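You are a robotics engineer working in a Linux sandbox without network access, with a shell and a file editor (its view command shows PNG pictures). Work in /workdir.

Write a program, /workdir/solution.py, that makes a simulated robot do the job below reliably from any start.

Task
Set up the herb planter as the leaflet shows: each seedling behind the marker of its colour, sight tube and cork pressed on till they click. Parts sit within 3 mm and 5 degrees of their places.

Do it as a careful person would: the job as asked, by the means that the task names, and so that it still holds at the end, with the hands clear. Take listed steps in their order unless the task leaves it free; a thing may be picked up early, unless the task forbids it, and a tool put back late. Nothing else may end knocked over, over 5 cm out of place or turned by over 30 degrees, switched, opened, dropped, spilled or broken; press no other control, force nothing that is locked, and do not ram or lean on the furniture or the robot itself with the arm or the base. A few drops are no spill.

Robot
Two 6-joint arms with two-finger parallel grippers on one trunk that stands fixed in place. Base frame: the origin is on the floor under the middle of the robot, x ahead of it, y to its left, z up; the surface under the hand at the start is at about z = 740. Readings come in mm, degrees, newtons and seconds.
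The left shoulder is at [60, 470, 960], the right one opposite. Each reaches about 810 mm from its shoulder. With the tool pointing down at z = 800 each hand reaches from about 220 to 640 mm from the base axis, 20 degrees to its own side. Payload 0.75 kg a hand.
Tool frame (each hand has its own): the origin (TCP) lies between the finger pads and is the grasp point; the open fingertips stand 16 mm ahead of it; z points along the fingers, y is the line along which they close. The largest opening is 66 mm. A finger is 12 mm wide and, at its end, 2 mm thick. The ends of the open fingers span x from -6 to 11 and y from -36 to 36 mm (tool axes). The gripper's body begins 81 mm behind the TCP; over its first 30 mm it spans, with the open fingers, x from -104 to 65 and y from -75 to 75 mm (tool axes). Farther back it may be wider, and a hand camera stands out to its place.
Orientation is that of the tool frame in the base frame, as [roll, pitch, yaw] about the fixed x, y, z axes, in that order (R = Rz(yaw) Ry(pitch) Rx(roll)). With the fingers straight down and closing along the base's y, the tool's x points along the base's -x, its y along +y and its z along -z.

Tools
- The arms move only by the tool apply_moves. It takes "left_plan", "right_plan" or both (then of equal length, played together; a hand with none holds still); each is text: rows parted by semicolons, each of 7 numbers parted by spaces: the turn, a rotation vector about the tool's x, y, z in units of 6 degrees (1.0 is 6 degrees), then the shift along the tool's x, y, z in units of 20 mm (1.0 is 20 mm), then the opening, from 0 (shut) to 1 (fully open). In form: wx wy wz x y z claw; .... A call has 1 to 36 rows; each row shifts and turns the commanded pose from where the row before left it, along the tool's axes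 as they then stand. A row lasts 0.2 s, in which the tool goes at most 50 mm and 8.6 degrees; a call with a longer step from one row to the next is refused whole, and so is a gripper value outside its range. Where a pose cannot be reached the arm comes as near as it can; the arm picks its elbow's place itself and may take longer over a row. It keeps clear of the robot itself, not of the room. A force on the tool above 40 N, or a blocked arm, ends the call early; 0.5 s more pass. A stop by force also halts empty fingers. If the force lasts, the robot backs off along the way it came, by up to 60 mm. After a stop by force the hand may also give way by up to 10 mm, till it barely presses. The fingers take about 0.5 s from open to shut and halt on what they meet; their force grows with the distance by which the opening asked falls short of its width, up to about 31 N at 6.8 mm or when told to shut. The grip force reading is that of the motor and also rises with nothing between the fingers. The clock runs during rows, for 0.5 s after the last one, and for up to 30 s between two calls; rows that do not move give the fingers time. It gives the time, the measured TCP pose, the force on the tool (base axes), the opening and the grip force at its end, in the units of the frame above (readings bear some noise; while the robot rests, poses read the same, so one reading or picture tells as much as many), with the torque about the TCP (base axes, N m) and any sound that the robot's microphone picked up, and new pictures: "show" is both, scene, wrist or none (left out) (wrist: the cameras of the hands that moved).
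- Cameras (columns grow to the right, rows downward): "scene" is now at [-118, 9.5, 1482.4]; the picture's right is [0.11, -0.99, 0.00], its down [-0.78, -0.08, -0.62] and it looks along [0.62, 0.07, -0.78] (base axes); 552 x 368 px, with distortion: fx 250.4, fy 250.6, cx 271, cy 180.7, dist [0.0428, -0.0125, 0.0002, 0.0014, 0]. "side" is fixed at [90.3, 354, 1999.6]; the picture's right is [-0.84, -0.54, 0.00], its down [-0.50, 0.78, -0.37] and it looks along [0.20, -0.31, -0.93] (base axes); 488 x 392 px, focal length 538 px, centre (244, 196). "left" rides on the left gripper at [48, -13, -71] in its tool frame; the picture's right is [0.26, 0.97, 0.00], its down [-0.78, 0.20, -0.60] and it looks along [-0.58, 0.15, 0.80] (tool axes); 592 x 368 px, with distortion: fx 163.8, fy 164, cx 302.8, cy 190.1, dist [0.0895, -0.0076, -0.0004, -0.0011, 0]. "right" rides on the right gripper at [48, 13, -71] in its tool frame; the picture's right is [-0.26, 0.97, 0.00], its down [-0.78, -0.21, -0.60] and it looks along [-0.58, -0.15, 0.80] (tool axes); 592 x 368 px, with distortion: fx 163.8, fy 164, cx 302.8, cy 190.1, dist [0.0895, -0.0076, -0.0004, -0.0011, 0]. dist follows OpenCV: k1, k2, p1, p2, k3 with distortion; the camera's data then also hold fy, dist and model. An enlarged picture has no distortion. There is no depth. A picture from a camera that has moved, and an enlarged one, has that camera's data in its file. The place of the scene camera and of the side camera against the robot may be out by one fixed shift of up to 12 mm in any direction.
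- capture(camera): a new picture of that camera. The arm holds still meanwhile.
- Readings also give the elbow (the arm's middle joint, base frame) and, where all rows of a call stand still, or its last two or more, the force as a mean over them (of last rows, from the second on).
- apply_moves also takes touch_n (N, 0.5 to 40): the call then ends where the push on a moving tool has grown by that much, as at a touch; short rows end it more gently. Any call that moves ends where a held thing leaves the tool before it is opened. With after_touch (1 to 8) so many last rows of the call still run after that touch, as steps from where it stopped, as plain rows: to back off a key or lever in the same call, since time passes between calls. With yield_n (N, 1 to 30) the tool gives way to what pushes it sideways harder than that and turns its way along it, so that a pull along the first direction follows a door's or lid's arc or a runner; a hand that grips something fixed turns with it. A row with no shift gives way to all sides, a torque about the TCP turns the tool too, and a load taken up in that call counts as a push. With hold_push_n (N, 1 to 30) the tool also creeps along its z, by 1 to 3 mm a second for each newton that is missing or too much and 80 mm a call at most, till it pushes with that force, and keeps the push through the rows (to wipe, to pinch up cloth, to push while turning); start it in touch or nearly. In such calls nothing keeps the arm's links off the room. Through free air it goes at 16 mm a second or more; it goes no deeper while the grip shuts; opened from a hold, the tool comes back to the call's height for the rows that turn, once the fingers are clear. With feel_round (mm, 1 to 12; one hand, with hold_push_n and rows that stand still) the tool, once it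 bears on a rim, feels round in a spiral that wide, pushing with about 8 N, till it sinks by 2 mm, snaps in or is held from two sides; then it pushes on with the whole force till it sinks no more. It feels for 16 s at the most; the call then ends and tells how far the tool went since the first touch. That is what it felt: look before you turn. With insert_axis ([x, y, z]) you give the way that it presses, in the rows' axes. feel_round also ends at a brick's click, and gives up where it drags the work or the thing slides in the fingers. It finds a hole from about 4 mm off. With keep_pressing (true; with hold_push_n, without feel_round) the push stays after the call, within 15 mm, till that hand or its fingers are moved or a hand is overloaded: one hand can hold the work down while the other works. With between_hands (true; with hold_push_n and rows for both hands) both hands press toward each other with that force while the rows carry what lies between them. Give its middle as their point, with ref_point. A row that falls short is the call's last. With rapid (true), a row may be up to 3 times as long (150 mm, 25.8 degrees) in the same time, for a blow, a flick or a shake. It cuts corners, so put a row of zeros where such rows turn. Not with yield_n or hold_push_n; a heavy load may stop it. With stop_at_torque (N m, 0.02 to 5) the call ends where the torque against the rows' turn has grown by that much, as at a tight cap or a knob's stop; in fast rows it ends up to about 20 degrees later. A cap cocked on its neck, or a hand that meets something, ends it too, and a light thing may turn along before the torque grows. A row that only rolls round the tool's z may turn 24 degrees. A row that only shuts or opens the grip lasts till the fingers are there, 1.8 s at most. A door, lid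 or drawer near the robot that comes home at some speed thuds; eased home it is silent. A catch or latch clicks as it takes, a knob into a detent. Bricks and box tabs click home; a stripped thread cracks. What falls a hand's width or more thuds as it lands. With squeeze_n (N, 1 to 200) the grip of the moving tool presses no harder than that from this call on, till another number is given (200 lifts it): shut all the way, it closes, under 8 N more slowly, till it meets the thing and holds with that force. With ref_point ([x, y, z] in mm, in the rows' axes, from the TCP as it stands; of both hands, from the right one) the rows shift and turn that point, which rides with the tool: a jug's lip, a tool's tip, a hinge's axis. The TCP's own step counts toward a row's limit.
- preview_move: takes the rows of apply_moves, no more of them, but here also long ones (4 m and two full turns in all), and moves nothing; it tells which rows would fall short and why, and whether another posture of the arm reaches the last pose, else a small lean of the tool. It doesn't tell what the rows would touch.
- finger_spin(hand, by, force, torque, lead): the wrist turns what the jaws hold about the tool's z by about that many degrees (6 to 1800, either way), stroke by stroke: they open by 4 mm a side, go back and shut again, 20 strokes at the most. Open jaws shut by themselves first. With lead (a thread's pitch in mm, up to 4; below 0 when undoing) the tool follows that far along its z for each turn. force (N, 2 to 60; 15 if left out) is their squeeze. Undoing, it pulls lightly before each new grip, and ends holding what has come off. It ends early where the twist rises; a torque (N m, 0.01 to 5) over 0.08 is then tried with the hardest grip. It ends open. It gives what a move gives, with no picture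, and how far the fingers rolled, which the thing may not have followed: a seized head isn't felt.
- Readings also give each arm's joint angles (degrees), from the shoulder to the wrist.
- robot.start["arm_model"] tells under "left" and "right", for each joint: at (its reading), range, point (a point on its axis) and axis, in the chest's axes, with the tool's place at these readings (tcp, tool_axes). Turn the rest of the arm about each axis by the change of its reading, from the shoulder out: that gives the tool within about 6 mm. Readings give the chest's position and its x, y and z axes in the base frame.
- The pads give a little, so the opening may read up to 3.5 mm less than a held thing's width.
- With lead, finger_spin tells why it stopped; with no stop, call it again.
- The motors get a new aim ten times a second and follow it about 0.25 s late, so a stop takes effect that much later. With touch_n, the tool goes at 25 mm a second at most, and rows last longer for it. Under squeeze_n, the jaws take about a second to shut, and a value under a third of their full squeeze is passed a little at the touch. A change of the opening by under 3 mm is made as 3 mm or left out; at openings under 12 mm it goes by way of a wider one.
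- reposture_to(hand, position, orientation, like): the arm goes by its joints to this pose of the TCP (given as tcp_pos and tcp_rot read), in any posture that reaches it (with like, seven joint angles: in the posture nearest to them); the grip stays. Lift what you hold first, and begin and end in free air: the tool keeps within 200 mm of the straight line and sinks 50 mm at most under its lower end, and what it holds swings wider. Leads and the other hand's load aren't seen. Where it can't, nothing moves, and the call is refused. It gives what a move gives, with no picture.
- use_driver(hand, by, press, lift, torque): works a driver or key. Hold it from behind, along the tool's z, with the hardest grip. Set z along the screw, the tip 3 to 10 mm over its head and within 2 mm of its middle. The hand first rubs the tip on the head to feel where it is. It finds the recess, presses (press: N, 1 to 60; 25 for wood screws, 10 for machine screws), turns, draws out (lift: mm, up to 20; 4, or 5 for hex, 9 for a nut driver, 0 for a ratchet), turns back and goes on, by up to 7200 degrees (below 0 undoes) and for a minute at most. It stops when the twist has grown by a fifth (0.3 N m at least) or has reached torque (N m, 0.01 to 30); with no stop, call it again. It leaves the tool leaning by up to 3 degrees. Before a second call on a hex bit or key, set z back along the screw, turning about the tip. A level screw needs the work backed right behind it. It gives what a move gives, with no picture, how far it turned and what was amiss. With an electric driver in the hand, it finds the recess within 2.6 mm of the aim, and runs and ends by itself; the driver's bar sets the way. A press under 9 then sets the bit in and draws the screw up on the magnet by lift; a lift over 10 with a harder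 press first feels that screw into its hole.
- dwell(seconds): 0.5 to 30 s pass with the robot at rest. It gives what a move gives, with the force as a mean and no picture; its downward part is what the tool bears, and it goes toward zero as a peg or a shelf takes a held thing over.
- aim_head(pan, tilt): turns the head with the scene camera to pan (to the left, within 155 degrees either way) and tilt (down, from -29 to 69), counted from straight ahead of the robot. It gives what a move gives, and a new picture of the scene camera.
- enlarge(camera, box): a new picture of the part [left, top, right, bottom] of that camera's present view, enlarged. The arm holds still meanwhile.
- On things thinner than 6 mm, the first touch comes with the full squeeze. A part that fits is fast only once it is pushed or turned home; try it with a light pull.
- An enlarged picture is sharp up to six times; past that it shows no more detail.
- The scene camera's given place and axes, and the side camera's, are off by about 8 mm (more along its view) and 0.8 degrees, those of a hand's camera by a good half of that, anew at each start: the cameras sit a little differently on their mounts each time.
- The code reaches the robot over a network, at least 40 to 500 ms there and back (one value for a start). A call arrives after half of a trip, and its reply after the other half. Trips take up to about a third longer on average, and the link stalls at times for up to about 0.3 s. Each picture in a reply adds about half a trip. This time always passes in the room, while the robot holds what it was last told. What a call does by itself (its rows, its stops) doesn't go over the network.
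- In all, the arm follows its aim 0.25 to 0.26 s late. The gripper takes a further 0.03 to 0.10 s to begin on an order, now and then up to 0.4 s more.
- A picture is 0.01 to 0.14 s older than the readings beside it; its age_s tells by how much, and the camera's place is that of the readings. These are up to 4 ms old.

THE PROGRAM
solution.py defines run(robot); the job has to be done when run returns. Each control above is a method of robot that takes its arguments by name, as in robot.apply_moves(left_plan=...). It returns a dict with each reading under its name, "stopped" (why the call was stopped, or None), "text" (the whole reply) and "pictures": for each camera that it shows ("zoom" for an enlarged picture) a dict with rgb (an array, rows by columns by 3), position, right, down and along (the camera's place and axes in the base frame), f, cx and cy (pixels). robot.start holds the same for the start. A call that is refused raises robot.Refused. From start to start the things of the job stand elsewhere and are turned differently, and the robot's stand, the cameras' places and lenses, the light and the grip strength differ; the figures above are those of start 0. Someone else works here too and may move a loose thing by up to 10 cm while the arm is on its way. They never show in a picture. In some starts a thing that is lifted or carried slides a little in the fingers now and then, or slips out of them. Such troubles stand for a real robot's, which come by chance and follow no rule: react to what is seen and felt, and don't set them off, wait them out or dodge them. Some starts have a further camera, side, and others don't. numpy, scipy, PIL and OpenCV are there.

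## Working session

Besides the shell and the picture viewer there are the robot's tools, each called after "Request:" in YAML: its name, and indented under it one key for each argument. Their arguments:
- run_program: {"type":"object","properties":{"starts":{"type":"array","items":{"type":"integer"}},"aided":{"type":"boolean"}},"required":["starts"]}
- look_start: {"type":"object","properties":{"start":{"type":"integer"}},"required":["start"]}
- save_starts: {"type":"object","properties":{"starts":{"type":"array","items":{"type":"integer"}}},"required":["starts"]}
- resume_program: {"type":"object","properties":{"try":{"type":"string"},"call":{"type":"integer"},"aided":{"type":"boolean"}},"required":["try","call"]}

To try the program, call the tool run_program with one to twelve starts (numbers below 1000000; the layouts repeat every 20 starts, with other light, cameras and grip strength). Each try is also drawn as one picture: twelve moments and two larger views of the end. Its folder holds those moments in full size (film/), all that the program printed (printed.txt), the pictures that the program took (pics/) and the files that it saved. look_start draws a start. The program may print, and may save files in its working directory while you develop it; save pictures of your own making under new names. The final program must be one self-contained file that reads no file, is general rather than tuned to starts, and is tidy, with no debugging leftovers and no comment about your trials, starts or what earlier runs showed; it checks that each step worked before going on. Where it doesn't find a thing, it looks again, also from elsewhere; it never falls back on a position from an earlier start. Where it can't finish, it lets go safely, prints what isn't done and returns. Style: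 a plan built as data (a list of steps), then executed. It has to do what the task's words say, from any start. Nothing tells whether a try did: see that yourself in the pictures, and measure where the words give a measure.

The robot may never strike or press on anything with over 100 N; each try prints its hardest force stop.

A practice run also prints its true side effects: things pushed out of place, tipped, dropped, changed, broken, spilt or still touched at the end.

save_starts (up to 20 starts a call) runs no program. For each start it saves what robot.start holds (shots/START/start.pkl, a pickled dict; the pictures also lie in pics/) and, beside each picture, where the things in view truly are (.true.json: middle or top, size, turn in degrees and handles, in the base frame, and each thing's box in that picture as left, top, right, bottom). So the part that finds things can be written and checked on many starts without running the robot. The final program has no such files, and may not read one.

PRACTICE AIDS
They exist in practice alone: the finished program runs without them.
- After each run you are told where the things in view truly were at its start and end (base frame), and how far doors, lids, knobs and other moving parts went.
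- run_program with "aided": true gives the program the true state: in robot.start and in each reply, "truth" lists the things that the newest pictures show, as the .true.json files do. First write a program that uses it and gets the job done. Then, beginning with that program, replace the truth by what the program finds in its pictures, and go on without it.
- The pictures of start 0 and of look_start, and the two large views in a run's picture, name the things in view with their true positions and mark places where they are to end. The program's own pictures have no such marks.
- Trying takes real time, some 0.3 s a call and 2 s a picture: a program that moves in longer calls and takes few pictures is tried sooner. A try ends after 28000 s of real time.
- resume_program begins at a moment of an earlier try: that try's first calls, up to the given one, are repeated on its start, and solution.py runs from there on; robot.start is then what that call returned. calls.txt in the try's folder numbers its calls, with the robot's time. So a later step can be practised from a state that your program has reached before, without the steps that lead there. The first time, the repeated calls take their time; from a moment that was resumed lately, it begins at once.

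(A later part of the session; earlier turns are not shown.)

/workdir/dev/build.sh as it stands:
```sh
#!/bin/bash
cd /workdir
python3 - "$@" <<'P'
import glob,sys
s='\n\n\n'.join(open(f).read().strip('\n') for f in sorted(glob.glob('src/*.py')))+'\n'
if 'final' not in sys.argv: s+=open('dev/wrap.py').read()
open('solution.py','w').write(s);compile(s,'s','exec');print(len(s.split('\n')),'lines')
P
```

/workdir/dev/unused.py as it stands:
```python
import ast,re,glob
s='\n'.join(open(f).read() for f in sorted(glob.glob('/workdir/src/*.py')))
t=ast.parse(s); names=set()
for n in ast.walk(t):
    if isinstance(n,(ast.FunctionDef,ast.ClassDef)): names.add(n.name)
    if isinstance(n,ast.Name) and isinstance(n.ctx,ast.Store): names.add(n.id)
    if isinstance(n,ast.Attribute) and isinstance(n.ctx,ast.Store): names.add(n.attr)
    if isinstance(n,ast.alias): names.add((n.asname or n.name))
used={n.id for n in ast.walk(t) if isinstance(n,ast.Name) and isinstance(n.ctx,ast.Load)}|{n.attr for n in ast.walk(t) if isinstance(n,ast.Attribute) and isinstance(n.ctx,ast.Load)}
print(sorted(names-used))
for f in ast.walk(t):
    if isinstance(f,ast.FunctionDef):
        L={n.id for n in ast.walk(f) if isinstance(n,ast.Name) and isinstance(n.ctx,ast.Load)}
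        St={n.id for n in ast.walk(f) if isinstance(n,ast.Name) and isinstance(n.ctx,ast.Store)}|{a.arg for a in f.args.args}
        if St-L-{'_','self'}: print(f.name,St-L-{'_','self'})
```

Request:
run_program:
  starts: [351,1109,1113,1092,23,1057,1096,1115,1008,1103,1074,1046]
  aided: true

```text
start 351: the program ran to its end; ended at 1209 s after 665 calls; force stops 0; side effects: none; picture: runs/051_start351/film.png
truly, at the start (base frame, mm): level float middle [440.0, 195.0, 785.0], turned -90.0 degrees; bamboo deck middle [444.0, -5.0, 763.0], turned -90.0 degrees; slotted plant pot middle [355.0, 190.0, 771.0], turned -90.0 degrees; basil seedling middle [355.0, -123.0, 790.0], turned -90.0 degrees; basil marker middle [580.0, -210.0, 779.0], turned -90.0 degrees; slotted plant pot middle [355.0, 107.0, 771.0], turned -90.0 degrees; chives seedling middle [355.0, -193.0, 797.0], turned -90.0 degrees; chives marker middle [440.0, -210.0, 779.0], turned -90.0 degrees; slotted plant pot middle [355.0, 24.0, 771.0], turned -90.0 degrees; parsley seedling middle [355.0, -53.0, 787.0], turned -90.0 degrees; parsley marker middle [510.0, -210.0, 779.0], turned -90.0 degrees; clear sight tube middle [585.0, 195.0, 774.0], turned -90.0 degrees; cork stopper middle [515.0, 197.0, 765.0], turned -90.0 degrees; potting board middle [480.0, -5.0, 754.0], turned -90.0 degrees; knurled gland nut middle [383.0, -325.0, 747.0], turned -90.0 degrees; blue planter trough middle [553.0, -5.0, 777.0], turned -90.0 degrees
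truly, at the end (base frame, mm): level float middle [560.0, 118.0, 792.0], turned -99.0 degrees; bamboo deck middle [560.0, -6.0, 807.0], turned -90.0 degrees; slotted plant pot middle [560.0, 64.0, 805.0], turned -47.0 degrees; basil seedling middle [561.0, 64.0, 828.0], turned -82.0 degrees; basil marker middle [516.0, 64.0, 807.0], turned -91.0 degrees; slotted plant pot middle [561.0, -7.0, 805.0], turned -119.0 degrees; chives seedling middle [561.0, -7.0, 835.0], turned -44.0 degrees; chives marker middle [516.0, -5.0, 807.0], turned -89.0 degrees; slotted plant pot middle [560.0, -76.0, 805.0], turned -110.0 degrees; parsley seedling middle [561.0, -77.0, 825.0], turned -66.0 degrees; parsley marker middle [516.0, -75.0, 807.0], turned -89.0 degrees; clear sight tube middle [561.0, 117.0, 835.0], turned -99.0 degrees; cork stopper middle [560.0, -129.0, 813.0], turned -167.0 degrees; green index cap middle [362.0, -502.0, 747.0], turned -90.0 degrees; knurled gland nut middle [383.0, -325.0, 747.0], turned -90.0 degrees; red index cap middle [362.0, -562.0, 747.0], turned -90.0 degrees

start 1109: the program ran to its end; ended at 1188 s after 609 calls; force stops 0; side effects: none; picture: runs/051_start1109/film.png
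truly, at the start (base frame, mm): level float middle [390.0, 145.0, 785.0], turned -90.0 degrees; bamboo deck middle [394.0, -55.0, 763.0], turned -90.0 degrees; slotted plant pot middle [305.0, 140.0, 771.0], turned -90.0 degrees; basil seedling middle [305.0, -173.0, 790.0], turned -90.0 degrees; basil marker middle [530.0, -260.0, 779.0], turned -90.0 degrees; slotted plant pot middle [305.0, 57.0, 771.0], turned -90.0 degrees; chives seedling middle [305.0, -243.0, 797.0], turned -90.0 degrees; chives marker middle [390.0, -260.0, 779.0], turned -90.0 degrees; slotted plant pot middle [305.0, -26.0, 771.0], turned -90.0 degrees; parsley seedling middle [305.0, -103.0, 787.0], turned -90.0 degrees; parsley marker middle [460.0, -260.0, 779.0], turned -90.0 degrees; clear sight tube middle [535.0, 145.0, 774.0], turned -90.0 degrees; cork stopper middle [465.0, 147.0, 765.0], turned -90.0 degrees; knurled gland nut middle [333.0, -375.0, 747.0], turned -90.0 degrees; knurled gland nut middle [402.0, -375.0, 747.0], turned -90.0 degrees; potting board middle [430.0, -55.0, 754.0], turned -90.0 degrees
truly, at the end (base frame, mm): level float middle [509.0, 67.0, 792.0], turned -101.0 degrees; bamboo deck middle [508.0, -56.0, 807.0], turned -90.0 degrees; slotted plant pot middle [508.0, 14.0, 805.0], turned -118.0 degrees; basil seedling middle [507.0, 14.0, 828.0], turned -94.0 degrees; basil marker middle [465.0, 14.0, 807.0], turned -89.0 degrees; slotted plant pot middle [509.0, -57.0, 805.0], turned -109.0 degrees; chives seedling middle [509.0, -58.0, 835.0], turned -125.0 degrees; chives marker middle [465.0, -56.0, 807.0], turned -90.0 degrees; slotted plant pot middle [508.0, -127.0, 805.0], turned -96.0 degrees; parsley seedling middle [509.0, -128.0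, 825.0], turned -105.0 degrees; parsley marker middle [465.0, -126.0, 807.0], turned -90.0 degrees; clear sight tube middle [508.0, 67.0, 835.0], turned -99.0 degrees; cork stopper middle [509.0, -179.0, 813.0], turned -179.0 degrees; knurled gland nut middle [333.0, -375.0, 747.0], turned -90.0 degrees; knurled gland nut middle [402.0, -375.0, 747.0], turned -90.0 degrees; green index cap middle [312.0, -552.0, 747.0], turned -90.0 degrees

start 1113: the program ran to its end; ended at 1128 s after 599 calls; force stops 0; side effects: none; picture: runs/051_start1113/film.png
truly, at the start (base frame, mm): level float middle [390.0, 145.0, 785.0], turned -90.0 degrees; bamboo deck middle [394.0, -55.0, 763.0], turned -90.0 degrees; slotted plant pot middle [305.0, 140.0, 771.0], turned -90.0 degrees; basil seedling middle [305.0, -173.0, 790.0], turned -90.0 degrees; basil marker middle [530.0, -260.0, 779.0], turned -90.0 degrees; slotted plant pot middle [305.0, 57.0, 771.0], turned -90.0 degrees; chives seedling middle [305.0, -243.0, 797.0], turned -90.0 degrees; chives marker middle [390.0, -260.0, 779.0], turned -90.0 degrees; slotted plant pot middle [305.0, -26.0, 771.0], turned -90.0 degrees; parsley seedling middle [305.0, -103.0, 787.0], turned -90.0 degrees; parsley marker middle [460.0, -260.0, 779.0], turned -90.0 degrees; clear sight tube middle [535.0, 145.0, 774.0], turned -90.0 degrees; cork stopper middle [465.0, 147.0, 765.0], turned -90.0 degrees; potting board middle [430.0, -55.0, 754.0], turned -90.0 degrees; knurled gland nut middle [333.0, -375.0, 747.0], turned -90.0 degrees; blue planter trough middle [503.0, -55.0, 777.0], turned -90.0 degrees
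truly, at the end (base frame, mm): level float middle [510.0, 68.0, 792.0], turned -90.0 degrees; bamboo deck middle [511.0, -54.0, 807.0], turned -90.0 degrees; slotted plant pot middle [511.0, 15.0, 805.0], turned -110.0 degrees; basil seedling middle [511.0, 14.0, 828.0], turned -94.0 degrees; basil marker middle [466.0, 16.0, 807.0], turned -90.0 degrees; slotted plant pot middle [511.0, -54.0, 805.0], turned -109.0 degrees; chives seedling middle [512.0, -54.0, 835.0], turned -34.0 degrees; chives marker middle [467.0, -54.0, 807.0], turned -90.0 degrees; slotted plant pot middle [511.0, -124.0, 805.0], turned -89.0 degrees; parsley seedling middle [512.0, -123.0, 825.0], turned -104.0 degrees; parsley marker middle [466.0, -125.0, 807.0], turned -90.0 degrees; clear sight tube middle [510.0, 69.0, 835.0], turned -100.0 degrees; cork stopper middle [511.0, -177.0, 813.0], turned -166.0 degrees; knurled gland nut middle [333.0, -375.0, 747.0], turned -90.0 degrees; knurled gland nut middle [402.0, -375.0, 747.0], turned -90.0 degrees; green index cap middle [312.0, -552.0, 747.0], turned -90.0 degrees

start 1092: the program ran to its end; ended at 1020 s after 647 calls; force stops 0; side effects: none; picture: runs/051_start1092/film.png
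truly, at the start (base frame, mm): level float middle [440.0, 245.0, 785.0], turned -90.0 degrees; bamboo deck middle [444.0, 45.0, 763.0], turned -90.0 degrees; slotted plant pot middle [355.0, 240.0, 771.0], turned -90.0 degrees; basil seedling middle [355.0, -73.0, 790.0], turned -90.0 degrees; basil marker middle [580.0, -160.0, 779.0], turned -90.0 degrees; slotted plant pot middle [355.0, 157.0, 771.0], turned -90.0 degrees; chives seedling middle [355.0, -143.0, 797.0], turned -90.0 degrees; chives marker middle [440.0, -160.0, 779.0], turned -90.0 degrees; slotted plant pot middle [355.0, 74.0, 771.0], turned -90.0 degrees; parsley seedling middle [355.0, -3.0, 787.0], turned -90.0 degrees; parsley marker middle [510.0, -160.0, 779.0], turned -90.0 degrees; clear sight tube middle [585.0, 245.0, 774.0], turned -90.0 degrees; cork stopper middle [515.0, 247.0, 765.0], turned -90.0 degrees; potting board middle [480.0, 45.0, 754.0], turned -90.0 degrees; blue planter trough middle [553.0, 45.0, 777.0], turned -90.0 degrees; knurled gland nut middle [383.0, -275.0, 747.0], turned -90.0 degrees
truly, at the end (base frame, mm): level float middle [560.0, 168.0, 792.0], turned -85.0 degrees; bamboo deck middle [561.0, 44.0, 807.0], turned -90.0 degrees; slotted plant pot middle [560.0, 115.0, 805.0], turned -157.0 degrees; basil seedling middle [561.0, 115.0, 828.0], turned -86.0 degrees; basil marker middle [516.0, 114.0, 807.0], turned -91.0 degrees; slotted plant pot middle [561.0, 44.0, 805.0], turned -141.0 degrees; chives seedling middle [561.0, 43.0, 835.0], turned -45.0 degrees; chives marker middle [516.0, 46.0, 807.0], turned -89.0 degrees; slotted plant pot middle [561.0, -26.0, 805.0], turned -51.0 degrees; parsley seedling middle [560.0, -25.0, 825.0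], turned -63.0 degrees; parsley marker middle [516.0, -24.0, 807.0], turned -89.0 degrees; clear sight tube middle [561.0, 167.0, 835.0], turned -101.0 degrees; cork stopper middle [561.0, -79.0, 813.0], turned 116.0 degrees; green index cap middle [362.0, -452.0, 747.0], turned -90.0 degrees; red index cap middle [362.0, -512.0, 747.0], turned -90.0 degrees; knurled gland nut middle [383.0, -275.0, 747.0], turned -90.0 degrees

start 23: the program ran to its end; ended at 1041 s after 586 calls; force stops 0; side effects: none; picture: runs/051_start23/film.png
truly, at the start (base frame, mm): level float middle [390.0, 145.0, 785.0], turned -90.0 degrees; bamboo deck middle [394.0, -55.0, 763.0], turned -90.0 degrees; slotted plant pot middle [305.0, 140.0, 771.0], turned -90.0 degrees; basil seedling middle [305.0, -173.0, 790.0], turned -90.0 degrees; basil marker middle [530.0, -260.0, 779.0], turned -90.0 degrees; slotted plant pot middle [305.0, 57.0, 771.0], turned -90.0 degrees; chives seedling middle [305.0, -243.0, 797.0], turned -90.0 degrees; chives marker middle [390.0, -260.0, 779.0], turned -90.0 degrees; slotted plant pot middle [305.0, -26.0, 771.0], turned -90.0 degrees; parsley seedling middle [305.0, -103.0, 787.0], turned -90.0 degrees; parsley marker middle [460.0, -260.0, 779.0], turned -90.0 degrees; clear sight tube middle [535.0, 145.0, 774.0], turned -90.0 degrees; cork stopper middle [465.0, 147.0, 765.0], turned -90.0 degrees; potting board middle [430.0, -55.0, 754.0], turned -90.0 degrees; blue planter trough middle [503.0, -55.0, 777.0], turned -90.0 degrees; knurled gland nut middle [333.0, -375.0, 747.0], turned -90.0 degrees
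truly, at the end (base frame, mm): level float middle [510.0, 68.0, 792.0], turned -89.0 degrees; bamboo deck middle [511.0, -56.0, 807.0], turned -90.0 degrees; slotted plant pot middle [512.0, 13.0, 805.0], turned -111.0 degrees; basil seedling middle [512.0, 13.0, 828.0], turned -94.0 degrees; basil marker middle [466.0, 14.0, 807.0], turned -89.0 degrees; slotted plant pot middle [510.0, -57.0, 805.0], turned -109.0 degrees; chives seedling middle [511.0, -57.0, 835.0], turned -45.0 degrees; chives marker middle [466.0, -56.0, 807.0], turned -90.0 degrees; slotted plant pot middle [511.0, -126.0, 805.0], turned -101.0 degrees; parsley seedling middle [511.0, -126.0, 825.0], turned -106.0 degrees; parsley marker middle [467.0, -125.0, 807.0], turned -90.0 degrees; clear sight tube middle [511.0, 67.0, 835.0], turned -100.0 degrees; cork stopper middle [510.0, -179.0, 813.0], turned -175.0 degrees; knurled gland nut middle [333.0, -375.0, 747.0], turned -90.0 degrees; knurled gland nut middle [402.0, -375.0, 747.0], turned -90.0 degrees; green index cap middle [312.0, -552.0, 747.0], turned -90.0 degrees

start 1057: the program ran to its end; ended at 1131 s after 588 calls; force stops 0; side effects: none; picture: runs/051_start1057/film.png
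truly, at the start (base frame, mm): level float middle [390.0, 195.0, 785.0], turned -90.0 degrees; bamboo deck middle [394.0, -5.0, 763.0], turned -90.0 degrees; slotted plant pot middle [305.0, 190.0, 771.0], turned -90.0 degrees; basil seedling middle [305.0, -123.0, 790.0], turned -90.0 degrees; basil marker middle [530.0, -210.0, 779.0], turned -90.0 degrees; slotted plant pot middle [305.0, 107.0, 771.0], turned -90.0 degrees; chives seedling middle [305.0, -193.0, 797.0], turned -90.0 degrees; chives marker middle [390.0, -210.0, 779.0], turned -90.0 degrees; slotted plant pot middle [305.0, 24.0, 771.0], turned -90.0 degrees; parsley seedling middle [305.0, -53.0, 787.0], turned -90.0 degrees; parsley marker middle [460.0, -210.0, 779.0], turned -90.0 degrees; clear sight tube middle [535.0, 195.0, 774.0], turned -90.0 degrees; cork stopper middle [465.0, 197.0, 765.0], turned -90.0 degrees; potting board middle [430.0, -5.0, 754.0], turned -90.0 degrees; blue planter trough middle [503.0, -5.0, 777.0], turned -90.0 degrees; knurled gland nut middle [333.0, -325.0, 747.0], turned -90.0 degrees
truly, at the end (base frame, mm): level float middle [510.0, 118.0, 792.0], turned -100.0 degrees; bamboo deck middle [511.0, -4.0, 807.0], turned -90.0 degrees; slotted plant pot middle [511.0, 65.0, 805.0], turned -116.0 degrees; basil seedling middle [511.0, 65.0, 828.0], turned -64.0 degrees; basil marker middle [466.0, 65.0, 807.0], turned -90.0 degrees; slotted plant pot middle [511.0, -5.0, 805.0], turned -109.0 degrees; chives seedling middle [512.0, -5.0, 835.0], turned -36.0 degrees; chives marker middle [466.0, -6.0, 807.0], turned -90.0 degrees; slotted plant pot middle [510.0, -75.0, 805.0], turned -104.0 degrees; parsley seedling middle [510.0, -74.0, 825.0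], turned -128.0 degrees; parsley marker middle [466.0, -75.0, 807.0], turned -90.0 degrees; clear sight tube middle [510.0, 119.0, 835.0], turned -105.0 degrees; cork stopper middle [511.0, -127.0, 813.0], turned -165.0 degrees; knurled gland nut middle [333.0, -325.0, 747.0], turned -90.0 degrees; green index cap middle [312.0, -502.0, 747.0], turned -90.0 degrees; knurled gland nut middle [402.0, -325.0, 747.0], turned -90.0 degrees

start 1096: the program ran to its end; ended at 1097 s after 679 calls; force stops 0; side effects: none; picture: runs/051_start1096/film.png
truly, at the start (base frame, mm): level float middle [440.0, 145.0, 785.0], turned -90.0 degrees; bamboo deck middle [444.0, -55.0, 763.0], turned -90.0 degrees; slotted plant pot middle [355.0, 140.0, 771.0], turned -90.0 degrees; basil seedling middle [355.0, -173.0, 790.0], turned -90.0 degrees; basil marker middle [580.0, -260.0, 779.0], turned -90.0 degrees; slotted plant pot middle [355.0, 57.0, 771.0], turned -90.0 degrees; chives seedling middle [355.0, -243.0, 797.0], turned -90.0 degrees; chives marker middle [440.0, -260.0, 779.0], turned -90.0 degrees; slotted plant pot middle [355.0, -26.0, 771.0], turned -90.0 degrees; parsley seedling middle [355.0, -103.0, 787.0], turned -90.0 degrees; parsley marker middle [510.0, -260.0, 779.0], turned -90.0 degrees; clear sight tube middle [585.0, 145.0, 774.0], turned -90.0 degrees; cork stopper middle [515.0, 147.0, 765.0], turned -90.0 degrees; knurled gland nut middle [383.0, -375.0, 747.0], turned -90.0 degrees; knurled gland nut middle [452.0, -375.0, 747.0], turned -90.0 degrees; potting board middle [480.0, -55.0, 754.0], turned -90.0 degrees
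truly, at the end (base frame, mm): level float middle [560.0, 68.0, 792.0], turned -80.0 degrees; bamboo deck middle [559.0, -56.0, 807.0], turned -90.0 degrees; slotted plant pot middle [560.0, 15.0, 805.0], turned -115.0 degrees; basil seedling middle [560.0, 15.0, 828.0], turned -92.0 degrees; basil marker middle [515.0, 15.0, 807.0], turned -90.0 degrees; slotted plant pot middle [560.0, -56.0, 805.0], turned -110.0 degrees; chives seedling middle [560.0, -56.0, 835.0], turned -174.0 degrees; chives marker middle [515.0, -55.0, 807.0], turned -90.0 degrees; slotted plant pot middle [559.0, -126.0, 805.0], turned -101.0 degrees; parsley seedling middle [559.0, -126.0, 825.0], turned -124.0 degrees; parsley marker middle [515.0, -125.0, 807.0], turned -90.0 degrees; clear sight tube middle [560.0, 67.0, 835.0], turned -98.0 degrees; cork stopper middle [559.0, -179.0, 813.0], turned -156.0 degrees; knurled gland nut middle [383.0, -375.0, 747.0], turned -90.0 degrees; knurled gland nut middle [452.0, -375.0, 747.0], turned -90.0 degrees; green index cap middle [362.0, -552.0, 747.0], turned -90.0 degrees

start 1115: the program ran to its end; ended at 963 s after 613 calls; force stops 0; side effects: none; picture: runs/051_start1115/film.png
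truly, at the start (base frame, mm): level float middle [390.0, 195.0, 785.0], turned -90.0 degrees; bamboo deck middle [394.0, -5.0, 763.0], turned -90.0 degrees; slotted plant pot middle [305.0, 190.0, 771.0], turned -90.0 degrees; basil seedling middle [305.0, -123.0, 790.0], turned -90.0 degrees; basil marker middle [530.0, -210.0, 779.0], turned -90.0 degrees; slotted plant pot middle [305.0, 107.0, 771.0], turned -90.0 degrees; chives seedling middle [305.0, -193.0, 797.0], turned -90.0 degrees; chives marker middle [390.0, -210.0, 779.0], turned -90.0 degrees; slotted plant pot middle [305.0, 24.0, 771.0], turned -90.0 degrees; parsley seedling middle [305.0, -53.0, 787.0], turned -90.0 degrees; parsley marker middle [460.0, -210.0, 779.0], turned -90.0 degrees; clear sight tube middle [535.0, 195.0, 774.0], turned -90.0 degrees; cork stopper middle [465.0, 197.0, 765.0], turned -90.0 degrees; potting board middle [430.0, -5.0, 754.0], turned -90.0 degrees; blue planter trough middle [503.0, -5.0, 777.0], turned -90.0 degrees; knurled gland nut middle [333.0, -325.0, 747.0], turned -90.0 degrees
truly, at the end (base frame, mm): level float middle [511.0, 118.0, 792.0], turned -90.0 degrees; bamboo deck middle [511.0, -6.0, 807.0], turned -90.0 degrees; slotted plant pot middle [511.0, 64.0, 805.0], turned -130.0 degrees; basil seedling middle [512.0, 63.0, 828.0], turned -84.0 degrees; basil marker middle [466.0, 65.0, 807.0], turned -89.0 degrees; slotted plant pot middle [511.0, -6.0, 805.0], turned -109.0 degrees; chives seedling middle [512.0, -6.0, 835.0], turned -45.0 degrees; chives marker middle [466.0, -6.0, 807.0], turned -90.0 degrees; slotted plant pot middle [511.0, -76.0, 805.0], turned -100.0 degrees; parsley seedling middle [511.0, -75.0, 825.0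], turned -113.0 degrees; parsley marker middle [466.0, -75.0, 807.0], turned -90.0 degrees; clear sight tube middle [511.0, 117.0, 835.0], turned -97.0 degrees; cork stopper middle [510.0, -129.0, 813.0], turned -156.0 degrees; knurled gland nut middle [333.0, -325.0, 747.0], turned -90.0 degrees; green index cap middle [312.0, -502.0, 747.0], turned -90.0 degrees; knurled gland nut middle [402.0, -325.0, 747.0], turned -90.0 degrees

start 1008: the program ran to its end; ended at 1020 s after 608 calls; force stops 0; side effects: none; picture: runs/051_start1008/film.png
truly, at the start (base frame, mm): level float middle [440.0, 145.0, 785.0], turned -90.0 degrees; bamboo deck middle [444.0, -55.0, 763.0], turned -90.0 degrees; slotted plant pot middle [355.0, 140.0, 771.0], turned -90.0 degrees; basil seedling middle [355.0, -173.0, 790.0], turned -90.0 degrees; basil marker middle [580.0, -260.0, 779.0], turned -90.0 degrees; slotted plant pot middle [355.0, 57.0, 771.0], turned -90.0 degrees; chives seedling middle [355.0, -243.0, 797.0], turned -90.0 degrees; chives marker middle [440.0, -260.0, 779.0], turned -90.0 degrees; slotted plant pot middle [355.0, -26.0, 771.0], turned -90.0 degrees; parsley seedling middle [355.0, -103.0, 787.0], turned -90.0 degrees; parsley marker middle [510.0, -260.0, 779.0], turned -90.0 degrees; clear sight tube middle [585.0, 145.0, 774.0], turned -90.0 degrees; cork stopper middle [515.0, 147.0, 765.0], turned -90.0 degrees; potting board middle [480.0, -55.0, 754.0], turned -90.0 degrees; blue planter trough middle [553.0, -55.0, 777.0], turned -90.0 degrees; breakfast tray middle [488.0, 344.0, 756.0], turned -90.0 degrees
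truly, at the end (base frame, mm): level float middle [560.0, 68.0, 792.0], turned -109.0 degrees; bamboo deck middle [559.0, -55.0, 807.0], turned -90.0 degrees; slotted plant pot middle [560.0, 14.0, 805.0], turned -112.0 degrees; basil seedling middle [560.0, 14.0, 828.0], turned -94.0 degrees; basil marker middle [516.0, 16.0, 807.0], turned -90.0 degrees; slotted plant pot middle [559.0, -54.0, 805.0], turned -119.0 degrees; chives seedling middle [559.0, -54.0, 835.0], turned -165.0 degrees; chives marker middle [515.0, -55.0, 807.0], turned -89.0 degrees; slotted plant pot middle [559.0, -124.0, 805.0], turned -90.0 degrees; parsley seedling middle [559.0, -124.0, 825.0], turned -104.0 degrees; parsley marker middle [516.0, -124.0, 807.0], turned -90.0 degrees; clear sight tube middle [559.0, 68.0, 835.0], turned -98.0 degrees; cork stopper middle [559.0, -178.0, 813.0], turned 167.0 degrees; knurled gland nut middle [383.0, -375.0, 747.0], turned -90.0 degrees; green index cap middle [362.0, -552.0, 747.0], turned -90.0 degrees; knurled gland nut middle [452.0, -375.0, 747.0], turned -90.0 degrees

start 1103: the program ran to its end; ended at 1112 s after 614 calls; force stops 0; side effects: none; picture: runs/051_start1103/film.png
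truly, at the start (base frame, mm): level float middle [390.0, 145.0, 785.0], turned -90.0 degrees; bamboo deck middle [394.0, -55.0, 763.0], turned -90.0 degrees; slotted plant pot middle [305.0, 140.0, 771.0], turned -90.0 degrees; basil seedling middle [305.0, -173.0, 790.0], turned -90.0 degrees; basil marker middle [530.0, -260.0, 779.0], turned -90.0 degrees; slotted plant pot middle [305.0, 57.0, 771.0], turned -90.0 degrees; chives seedling middle [305.0, -243.0, 797.0], turned -90.0 degrees; chives marker middle [390.0, -260.0, 779.0], turned -90.0 degrees; slotted plant pot middle [305.0, -26.0, 771.0], turned -90.0 degrees; parsley seedling middle [305.0, -103.0, 787.0], turned -90.0 degrees; parsley marker middle [460.0, -260.0, 779.0], turned -90.0 degrees; clear sight tube middle [535.0, 145.0, 774.0], turned -90.0 degrees; cork stopper middle [465.0, 147.0, 765.0], turned -90.0 degrees; potting board middle [430.0, -55.0, 754.0], turned -90.0 degrees; blue planter trough middle [503.0, -55.0, 777.0], turned -90.0 degrees; knurled gland nut middle [333.0, -375.0, 747.0], turned -90.0 degrees
truly, at the end (base frame, mm): level float middle [510.0, 67.0, 792.0], turned -112.0 degrees; bamboo deck middle [510.0, -56.0, 807.0], turned -90.0 degrees; slotted plant pot middle [510.0, 14.0, 805.0], turned -121.0 degrees; basil seedling middle [511.0, 14.0, 828.0], turned -99.0 degrees; basil marker middle [466.0, 14.0, 807.0], turned -89.0 degrees; slotted plant pot middle [510.0, -55.0, 805.0], turned -110.0 degrees; chives seedling middle [510.0, -55.0, 835.0], turned -45.0 degrees; chives marker middle [465.0, -56.0, 807.0], turned -90.0 degrees; slotted plant pot middle [511.0, -125.0, 805.0], turned -90.0 degrees; parsley seedling middle [511.0, -124.0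, 825.0], turned -105.0 degrees; parsley marker middle [466.0, -125.0, 807.0], turned -90.0 degrees; clear sight tube middle [509.0, 67.0, 835.0], turned -101.0 degrees; cork stopper middle [511.0, -179.0, 813.0], turned -175.0 degrees; knurled gland nut middle [333.0, -375.0, 747.0], turned -90.0 degrees; knurled gland nut middle [402.0, -375.0, 747.0], turned -90.0 degrees; green index cap middle [312.0, -552.0, 747.0], turned -90.0 degrees

start 1074: the program ran to its end; ended at 956 s after 563 calls; force stops 0; side effects: none; picture: runs/051_start1074/film.png
truly, at the start (base frame, mm): level float middle [390.0, 95.0, 785.0], turned -90.0 degrees; bamboo deck middle [394.0, -105.0, 763.0], turned -90.0 degrees; slotted plant pot middle [305.0, 90.0, 771.0], turned -90.0 degrees; basil seedling middle [305.0, -223.0, 790.0], turned -90.0 degrees; basil marker middle [530.0, -310.0, 779.0], turned -90.0 degrees; slotted plant pot middle [305.0, 7.0, 771.0], turned -90.0 degrees; chives seedling middle [305.0, -293.0, 797.0], turned -90.0 degrees; chives marker middle [390.0, -310.0, 779.0], turned -90.0 degrees; slotted plant pot middle [305.0, -76.0, 771.0], turned -90.0 degrees; parsley seedling middle [305.0, -153.0, 787.0], turned -90.0 degrees; parsley marker middle [460.0, -310.0, 779.0], turned -90.0 degrees; clear sight tube middle [535.0, 95.0, 774.0], turned -90.0 degrees; cork stopper middle [465.0, 97.0, 765.0], turned -90.0 degrees; gauze strainer middle [534.0, -422.0, 768.0], turned -90.0 degrees; knurled gland nut middle [471.0, -425.0, 747.0], turned -90.0 degrees; knurled gland nut middle [402.0, -425.0, 747.0], turned -90.0 degrees
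truly, at the end (base frame, mm): level float middle [511.0, 19.0, 792.0], turned -108.0 degrees; bamboo deck middle [512.0, -104.0, 807.0], turned -90.0 degrees; slotted plant pot middle [512.0, -35.0, 805.0], turned -110.0 degrees; basil seedling middle [512.0, -35.0, 828.0], turned -45.0 degrees; basil marker middle [466.0, -35.0, 807.0], turned -89.0 degrees; slotted plant pot middle [511.0, -103.0, 805.0], turned -109.0 degrees; chives seedling middle [511.0, -103.0, 835.0], turned -106.0 degrees; chives marker middle [467.0, -104.0, 807.0], turned -90.0 degrees; slotted plant pot middle [512.0, -173.0, 805.0], turned -104.0 degrees; parsley seedling middle [513.0, -173.0, 825.0], turned -106.0 degrees; parsley marker middle [466.0, -174.0, 807.0], turned -89.0 degrees; clear sight tube middle [511.0, 19.0, 835.0], turned -97.0 degrees; cork stopper middle [512.0, -227.0, 813.0], turned -21.0 degrees; knurled gland nut middle [333.0, -425.0, 747.0], turned -90.0 degrees; knurled gland nut middle [402.0, -425.0, 747.0], turned -90.0 degrees; knurled gland nut middle [471.0, -425.0, 747.0], turned -90.0 degrees

start 1046: the program ran to its end; ended at 1157 s after 665 calls; force stops 0; side effects: none; picture: runs/051_start1046/film.png
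truly, at the start (base frame, mm): level float middle [490.0, 245.0, 785.0], turned -90.0 degrees; bamboo deck middle [494.0, 45.0, 763.0], turned -90.0 degrees; slotted plant pot middle [405.0, 240.0, 771.0], turned -90.0 degrees; basil seedling middle [405.0, -73.0, 790.0], turned -90.0 degrees; basil marker middle [630.0, -160.0, 779.0], turned -90.0 degrees; slotted plant pot middle [405.0, 157.0, 771.0], turned -90.0 degrees; chives seedling middle [405.0, -143.0, 797.0], turned -90.0 degrees; chives marker middle [490.0, -160.0, 779.0], turned -90.0 degrees; slotted plant pot middle [405.0, 74.0, 771.0], turned -90.0 degrees; parsley seedling middle [405.0, -3.0, 787.0], turned -90.0 degrees; parsley marker middle [560.0, -160.0, 779.0], turned -90.0 degrees; clear sight tube middle [635.0, 245.0, 774.0], turned -90.0 degrees; cork stopper middle [565.0, 247.0, 765.0], turned -90.0 degrees; knurled gland nut middle [433.0, -275.0, 747.0], turned -90.0 degrees; knurled gland nut middle [502.0, -275.0, 747.0], turned -90.0 degrees; potting board middle [530.0, 45.0, 754.0], turned -90.0 degrees
truly, at the end (base frame, mm): level float middle [609.0, 167.0, 792.0], turned -90.0 degrees; bamboo deck middle [610.0, 45.0, 807.0], turned -90.0 degrees; slotted plant pot middle [610.0, 115.0, 805.0], turned 147.0 degrees; basil seedling middle [610.0, 115.0, 828.0], turned -94.0 degrees; basil marker middle [565.0, 115.0, 807.0], turned -90.0 degrees; slotted plant pot middle [609.0, 45.0, 805.0], turned -41.0 degrees; chives seedling middle [610.0, 45.0, 835.0], turned -46.0 degrees; chives marker middle [565.0, 45.0, 807.0], turned -90.0 degrees; slotted plant pot middle [610.0, -24.0, 805.0], turned -53.0 degrees; parsley seedling middle [611.0, -24.0, 825.0],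 turned -45.0 degrees; parsley marker middle [565.0, -26.0, 807.0], turned -89.0 degrees; clear sight tube middle [609.0, 168.0, 835.0], turned -91.0 degrees; cork stopper middle [610.0, -78.0, 813.0], turned -167.0 degrees; green index cap middle [412.0, -452.0, 747.0], turned -90.0 degrees; red index cap middle [412.0, -512.0, 747.0], turned -90.0 degrees; knurled gland nut middle [433.0, -275.0, 747.0], turned -90.0 degrees
```

```bash
cd /workdir && cp -r src dev/src_051 && N=12 dev/tr '051*' 2>&1 | cut -c1-220 | head -80; ls runs | grep -E '^0(4[3-9]|50)' | head
```

```text
== 051_start1008
#7 survey missing [] 
#608 survey missing [] float 0.00
The planter is set up.
#608 END real 2022s cpu 301s
== 051_start1046
#7 survey missing [] 
Trouble: the left camera does not show the pot where it was
#290 search pot 0.97/0r 0.65/0r 0.39/0r 0.21/0r 
#290 survey missing [] float 0.00
The planter is set up.
#665 END real 2190s cpu 355s
== 051_start1057
#7 survey missing [] 
#588 survey missing [] float 0.00
The planter is set up.
#588 END real 2094s cpu 328s
== 051_start1074
#7 survey missing [] 
#563 survey missing [] float 0.00
The planter is set up.
#563 END real 1875s cpu 281s
== 051_start1092
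#7 survey missing [] 
#647 survey missing [] float 0.00
The planter is set up.
#647 END real 2059s cpu 328s
== 051_start1096
#7 survey missing [] 
Trouble: the left hand cannot reach that far
#130 search deck 0.94/0r 0.94/0a 0.94/0a 0.93/0a 
 MAPPED deck [556.2 -39.7 808.3] lean 0 toward -60 trough [557.4 -40.4 752. ]
#130 GRASP right h1 t25 pad [ 0. -35. 14.6] width 28.0
#679 survey missing [] float 0.00
The planter is set up.
#679 END real 2173s cpu 351s
== 051_start1103
#7 survey missing [] 
Trouble: the basil seedling does not sit in its place
#432 survey missing [] float 0.00
The planter is set up.
#614 END real 2104s cpu 321s
== 051_start1109
#7 survey missing [] 
#609 survey missing [] float 0.00
The planter is set up.
#609 END real 2113s cpu 309s
== 051_start1113
#7 survey missing [] 
#599 survey missing [] float 0.00
The planter is set up.
#599 END real 2058s cpu 308s
== 051_start1115
#7 survey missing [] 
#613 survey missing [] float 0.00
The planter is set up.
#613 END real 2045s cpu 325s
== 051_start23
#7 survey missing [] 
#586 survey missing [] float 0.00
The planter is set up.
#586 END real 1949s cpu 297s
== 051_start351
#7 survey missing [] 
Trouble: the left camera does not show the cork where it was
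#179 search cork 0.94/0r 0.53/0r 0.5/0r 0.39/0r 
#179 survey missing [] float 0.00
The planter is set up.
#665 END real 2228s cpu 379s
```

```bash
cd /workdir && dev/build.sh final && awk 'length>100' solution.py; python3 dev/unused.py; md5sum solution.py; cp solution.py dev/final_051.py; grep -n "open(\|pickle\|import " solution.py; diff <(cat dev/final_041.py) solution.py
```

```text
2244 lines
['_', '__init__']
570b03a694693e274eaabeb162918f85  solution.py
7:from copy import copy
8:from dataclasses import dataclass, replace
9:from itertools import chain, cycle, product
10:from operator import itemgetter
12:import cv2
13:import numpy as np
14:from scipy.spatial import ConvexHull
15:from scipy.spatial.transform import Rotation
9c9
< from itertools import chain, product
---
> from itertools import chain, cycle, product
447a448
>     gains balance the camera's colours.
450,451c451,452
<     def __init__(self, picture, mount=None):
<         self.rgb = np.asarray(picture['rgb'])[:, :, :3].astype(np.float32)
---
>     def __init__(self, picture, mount=None, gains=1.0):
>         self.rgb, self.gains = np.float32(np.asarray(picture['rgb'])[:, :, :3] * gains), gains
951a953,966
> AREA = lattice(pose((520, 0, TABLE + BOARD[2])), (260, 400), 8)
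> 
> 
> def white_balance(picture):
>     """The gains that take a strong colour cast out of a camera, from its picture of the table."""
>     view = View(picture)
>     points = carry(inverse(view.given), AREA)
>     shown = view.sample(view.project(points[None]))[0, view.shows(points)]
>     rgb = np.vstack([shown, COLOURS['table']])
>     lit = rgb[rgb[:, 1] >= 0.75 * np.percentile(rgb[:, 1], 70)]
>     cast = tint(tones(np.median(lit, axis=0)) - TONES[STUFF['table']])
>     return np.exp(-cast * np.clip(norm(cast) / 0.1 - 1, 0, 1))
> 
> 
977c992
<     zoom = View(robot.enlarge(camera=camera, box=box)['pictures']['zoom'], view.mount)
---
>     zoom = View(robot.enlarge(camera=camera, box=box)['pictures']['zoom'], view.mount, view.gains)
1005a1021
>         self.gains = white_balance(robot.start['pictures']['scene'])
1009a1026,1028
>     def view_in(self, reply):
>         return View(reply['pictures']['scene'], gains=self.gains)
> 
1072d1090
<         area = lattice(pose((520, 0, TABLE + BOARD[2])), (260, 400), 8)
1074,1075c1092,1093
<             view = View(self.robot.aim_head(pan=pan, tilt=tilt)['pictures']['scene'])
<             score, frame = scan(view, view.given, self.trough.kind.shape, yaws(0, 45, 5), area,
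---
>             view = self.view_in(self.robot.aim_head(pan=pan, tilt=tilt))
>             score, frame = scan(view, view.given, self.trough.kind.shape, yaws(0, 45, 5), AREA,
1218c1236
<         view = View(self.robot.capture(camera='scene')['pictures']['scene'])
---
>         view = self.view_in(self.robot.capture(camera='scene'))
1320c1338
<         self.mount = self.given_mount
---
>         self.mount, self.gains = self.given_mount, white_balance(robot.start['pictures'][side])
1333a1352,1354
>     def view_in(self, reply):
>         return View(reply['pictures'][self.side], self.mount, self.gains)
> 
1336c1357
<         view = View(self.robot.capture(camera=self.side)['pictures'][self.side], self.mount)
---
>         view = self.view_in(self.robot.capture(camera=self.side))
1826a1848,1849
> VIEWPOINTS = (((-170, 220, 170), 10, 20), ((-150, 130, 160), -10, 40), ((-70, 60, 150), -25, 60))
> ELSEWHERE = np.array([(0, 0, 0), (-30, 0, 15), (0, 30, 15), (-30, -30, 30)])
1836c1859
<         self.doubted = set()
---
>         self.doubted, self.offsets = set(), {hand: cycle(ELSEWHERE) for hand in self.hands}
1860c1883,1886
<         """Finds the hand's camera on its mount, and by that camera the hand on the map."""
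---
>         """Finds the hand's camera on its mount, and by that camera the hand on the map.
> 
>         Each new attempt looks from other places.
>         """
1862,1865c1888,1890
<         shots = [(View(self.robot.start['pictures'][hand.side]),
<                   self.robot.start[f'{hand.side}_finger_gap'])]
<         for place, heading, opening in (((-170, 220, 170), 10, 20), ((-150, 130, 160), -10, 40),
<                                         ((-70, 60, 150), -25, 60)):
---
>         offset = next(self.offsets[hand])
>         shots = [(hand.view_in(self.robot.start), self.robot.start[f'{hand.side}_finger_gap'])]
>         for place, heading, opening in VIEWPOINTS:
1867c1892
<             goal = pose(carry(trough.pose, np.multiply(place, (1, side, 1))),
---
>             goal = pose(carry(trough.pose, (place + offset) * (1, side, 1)),
```

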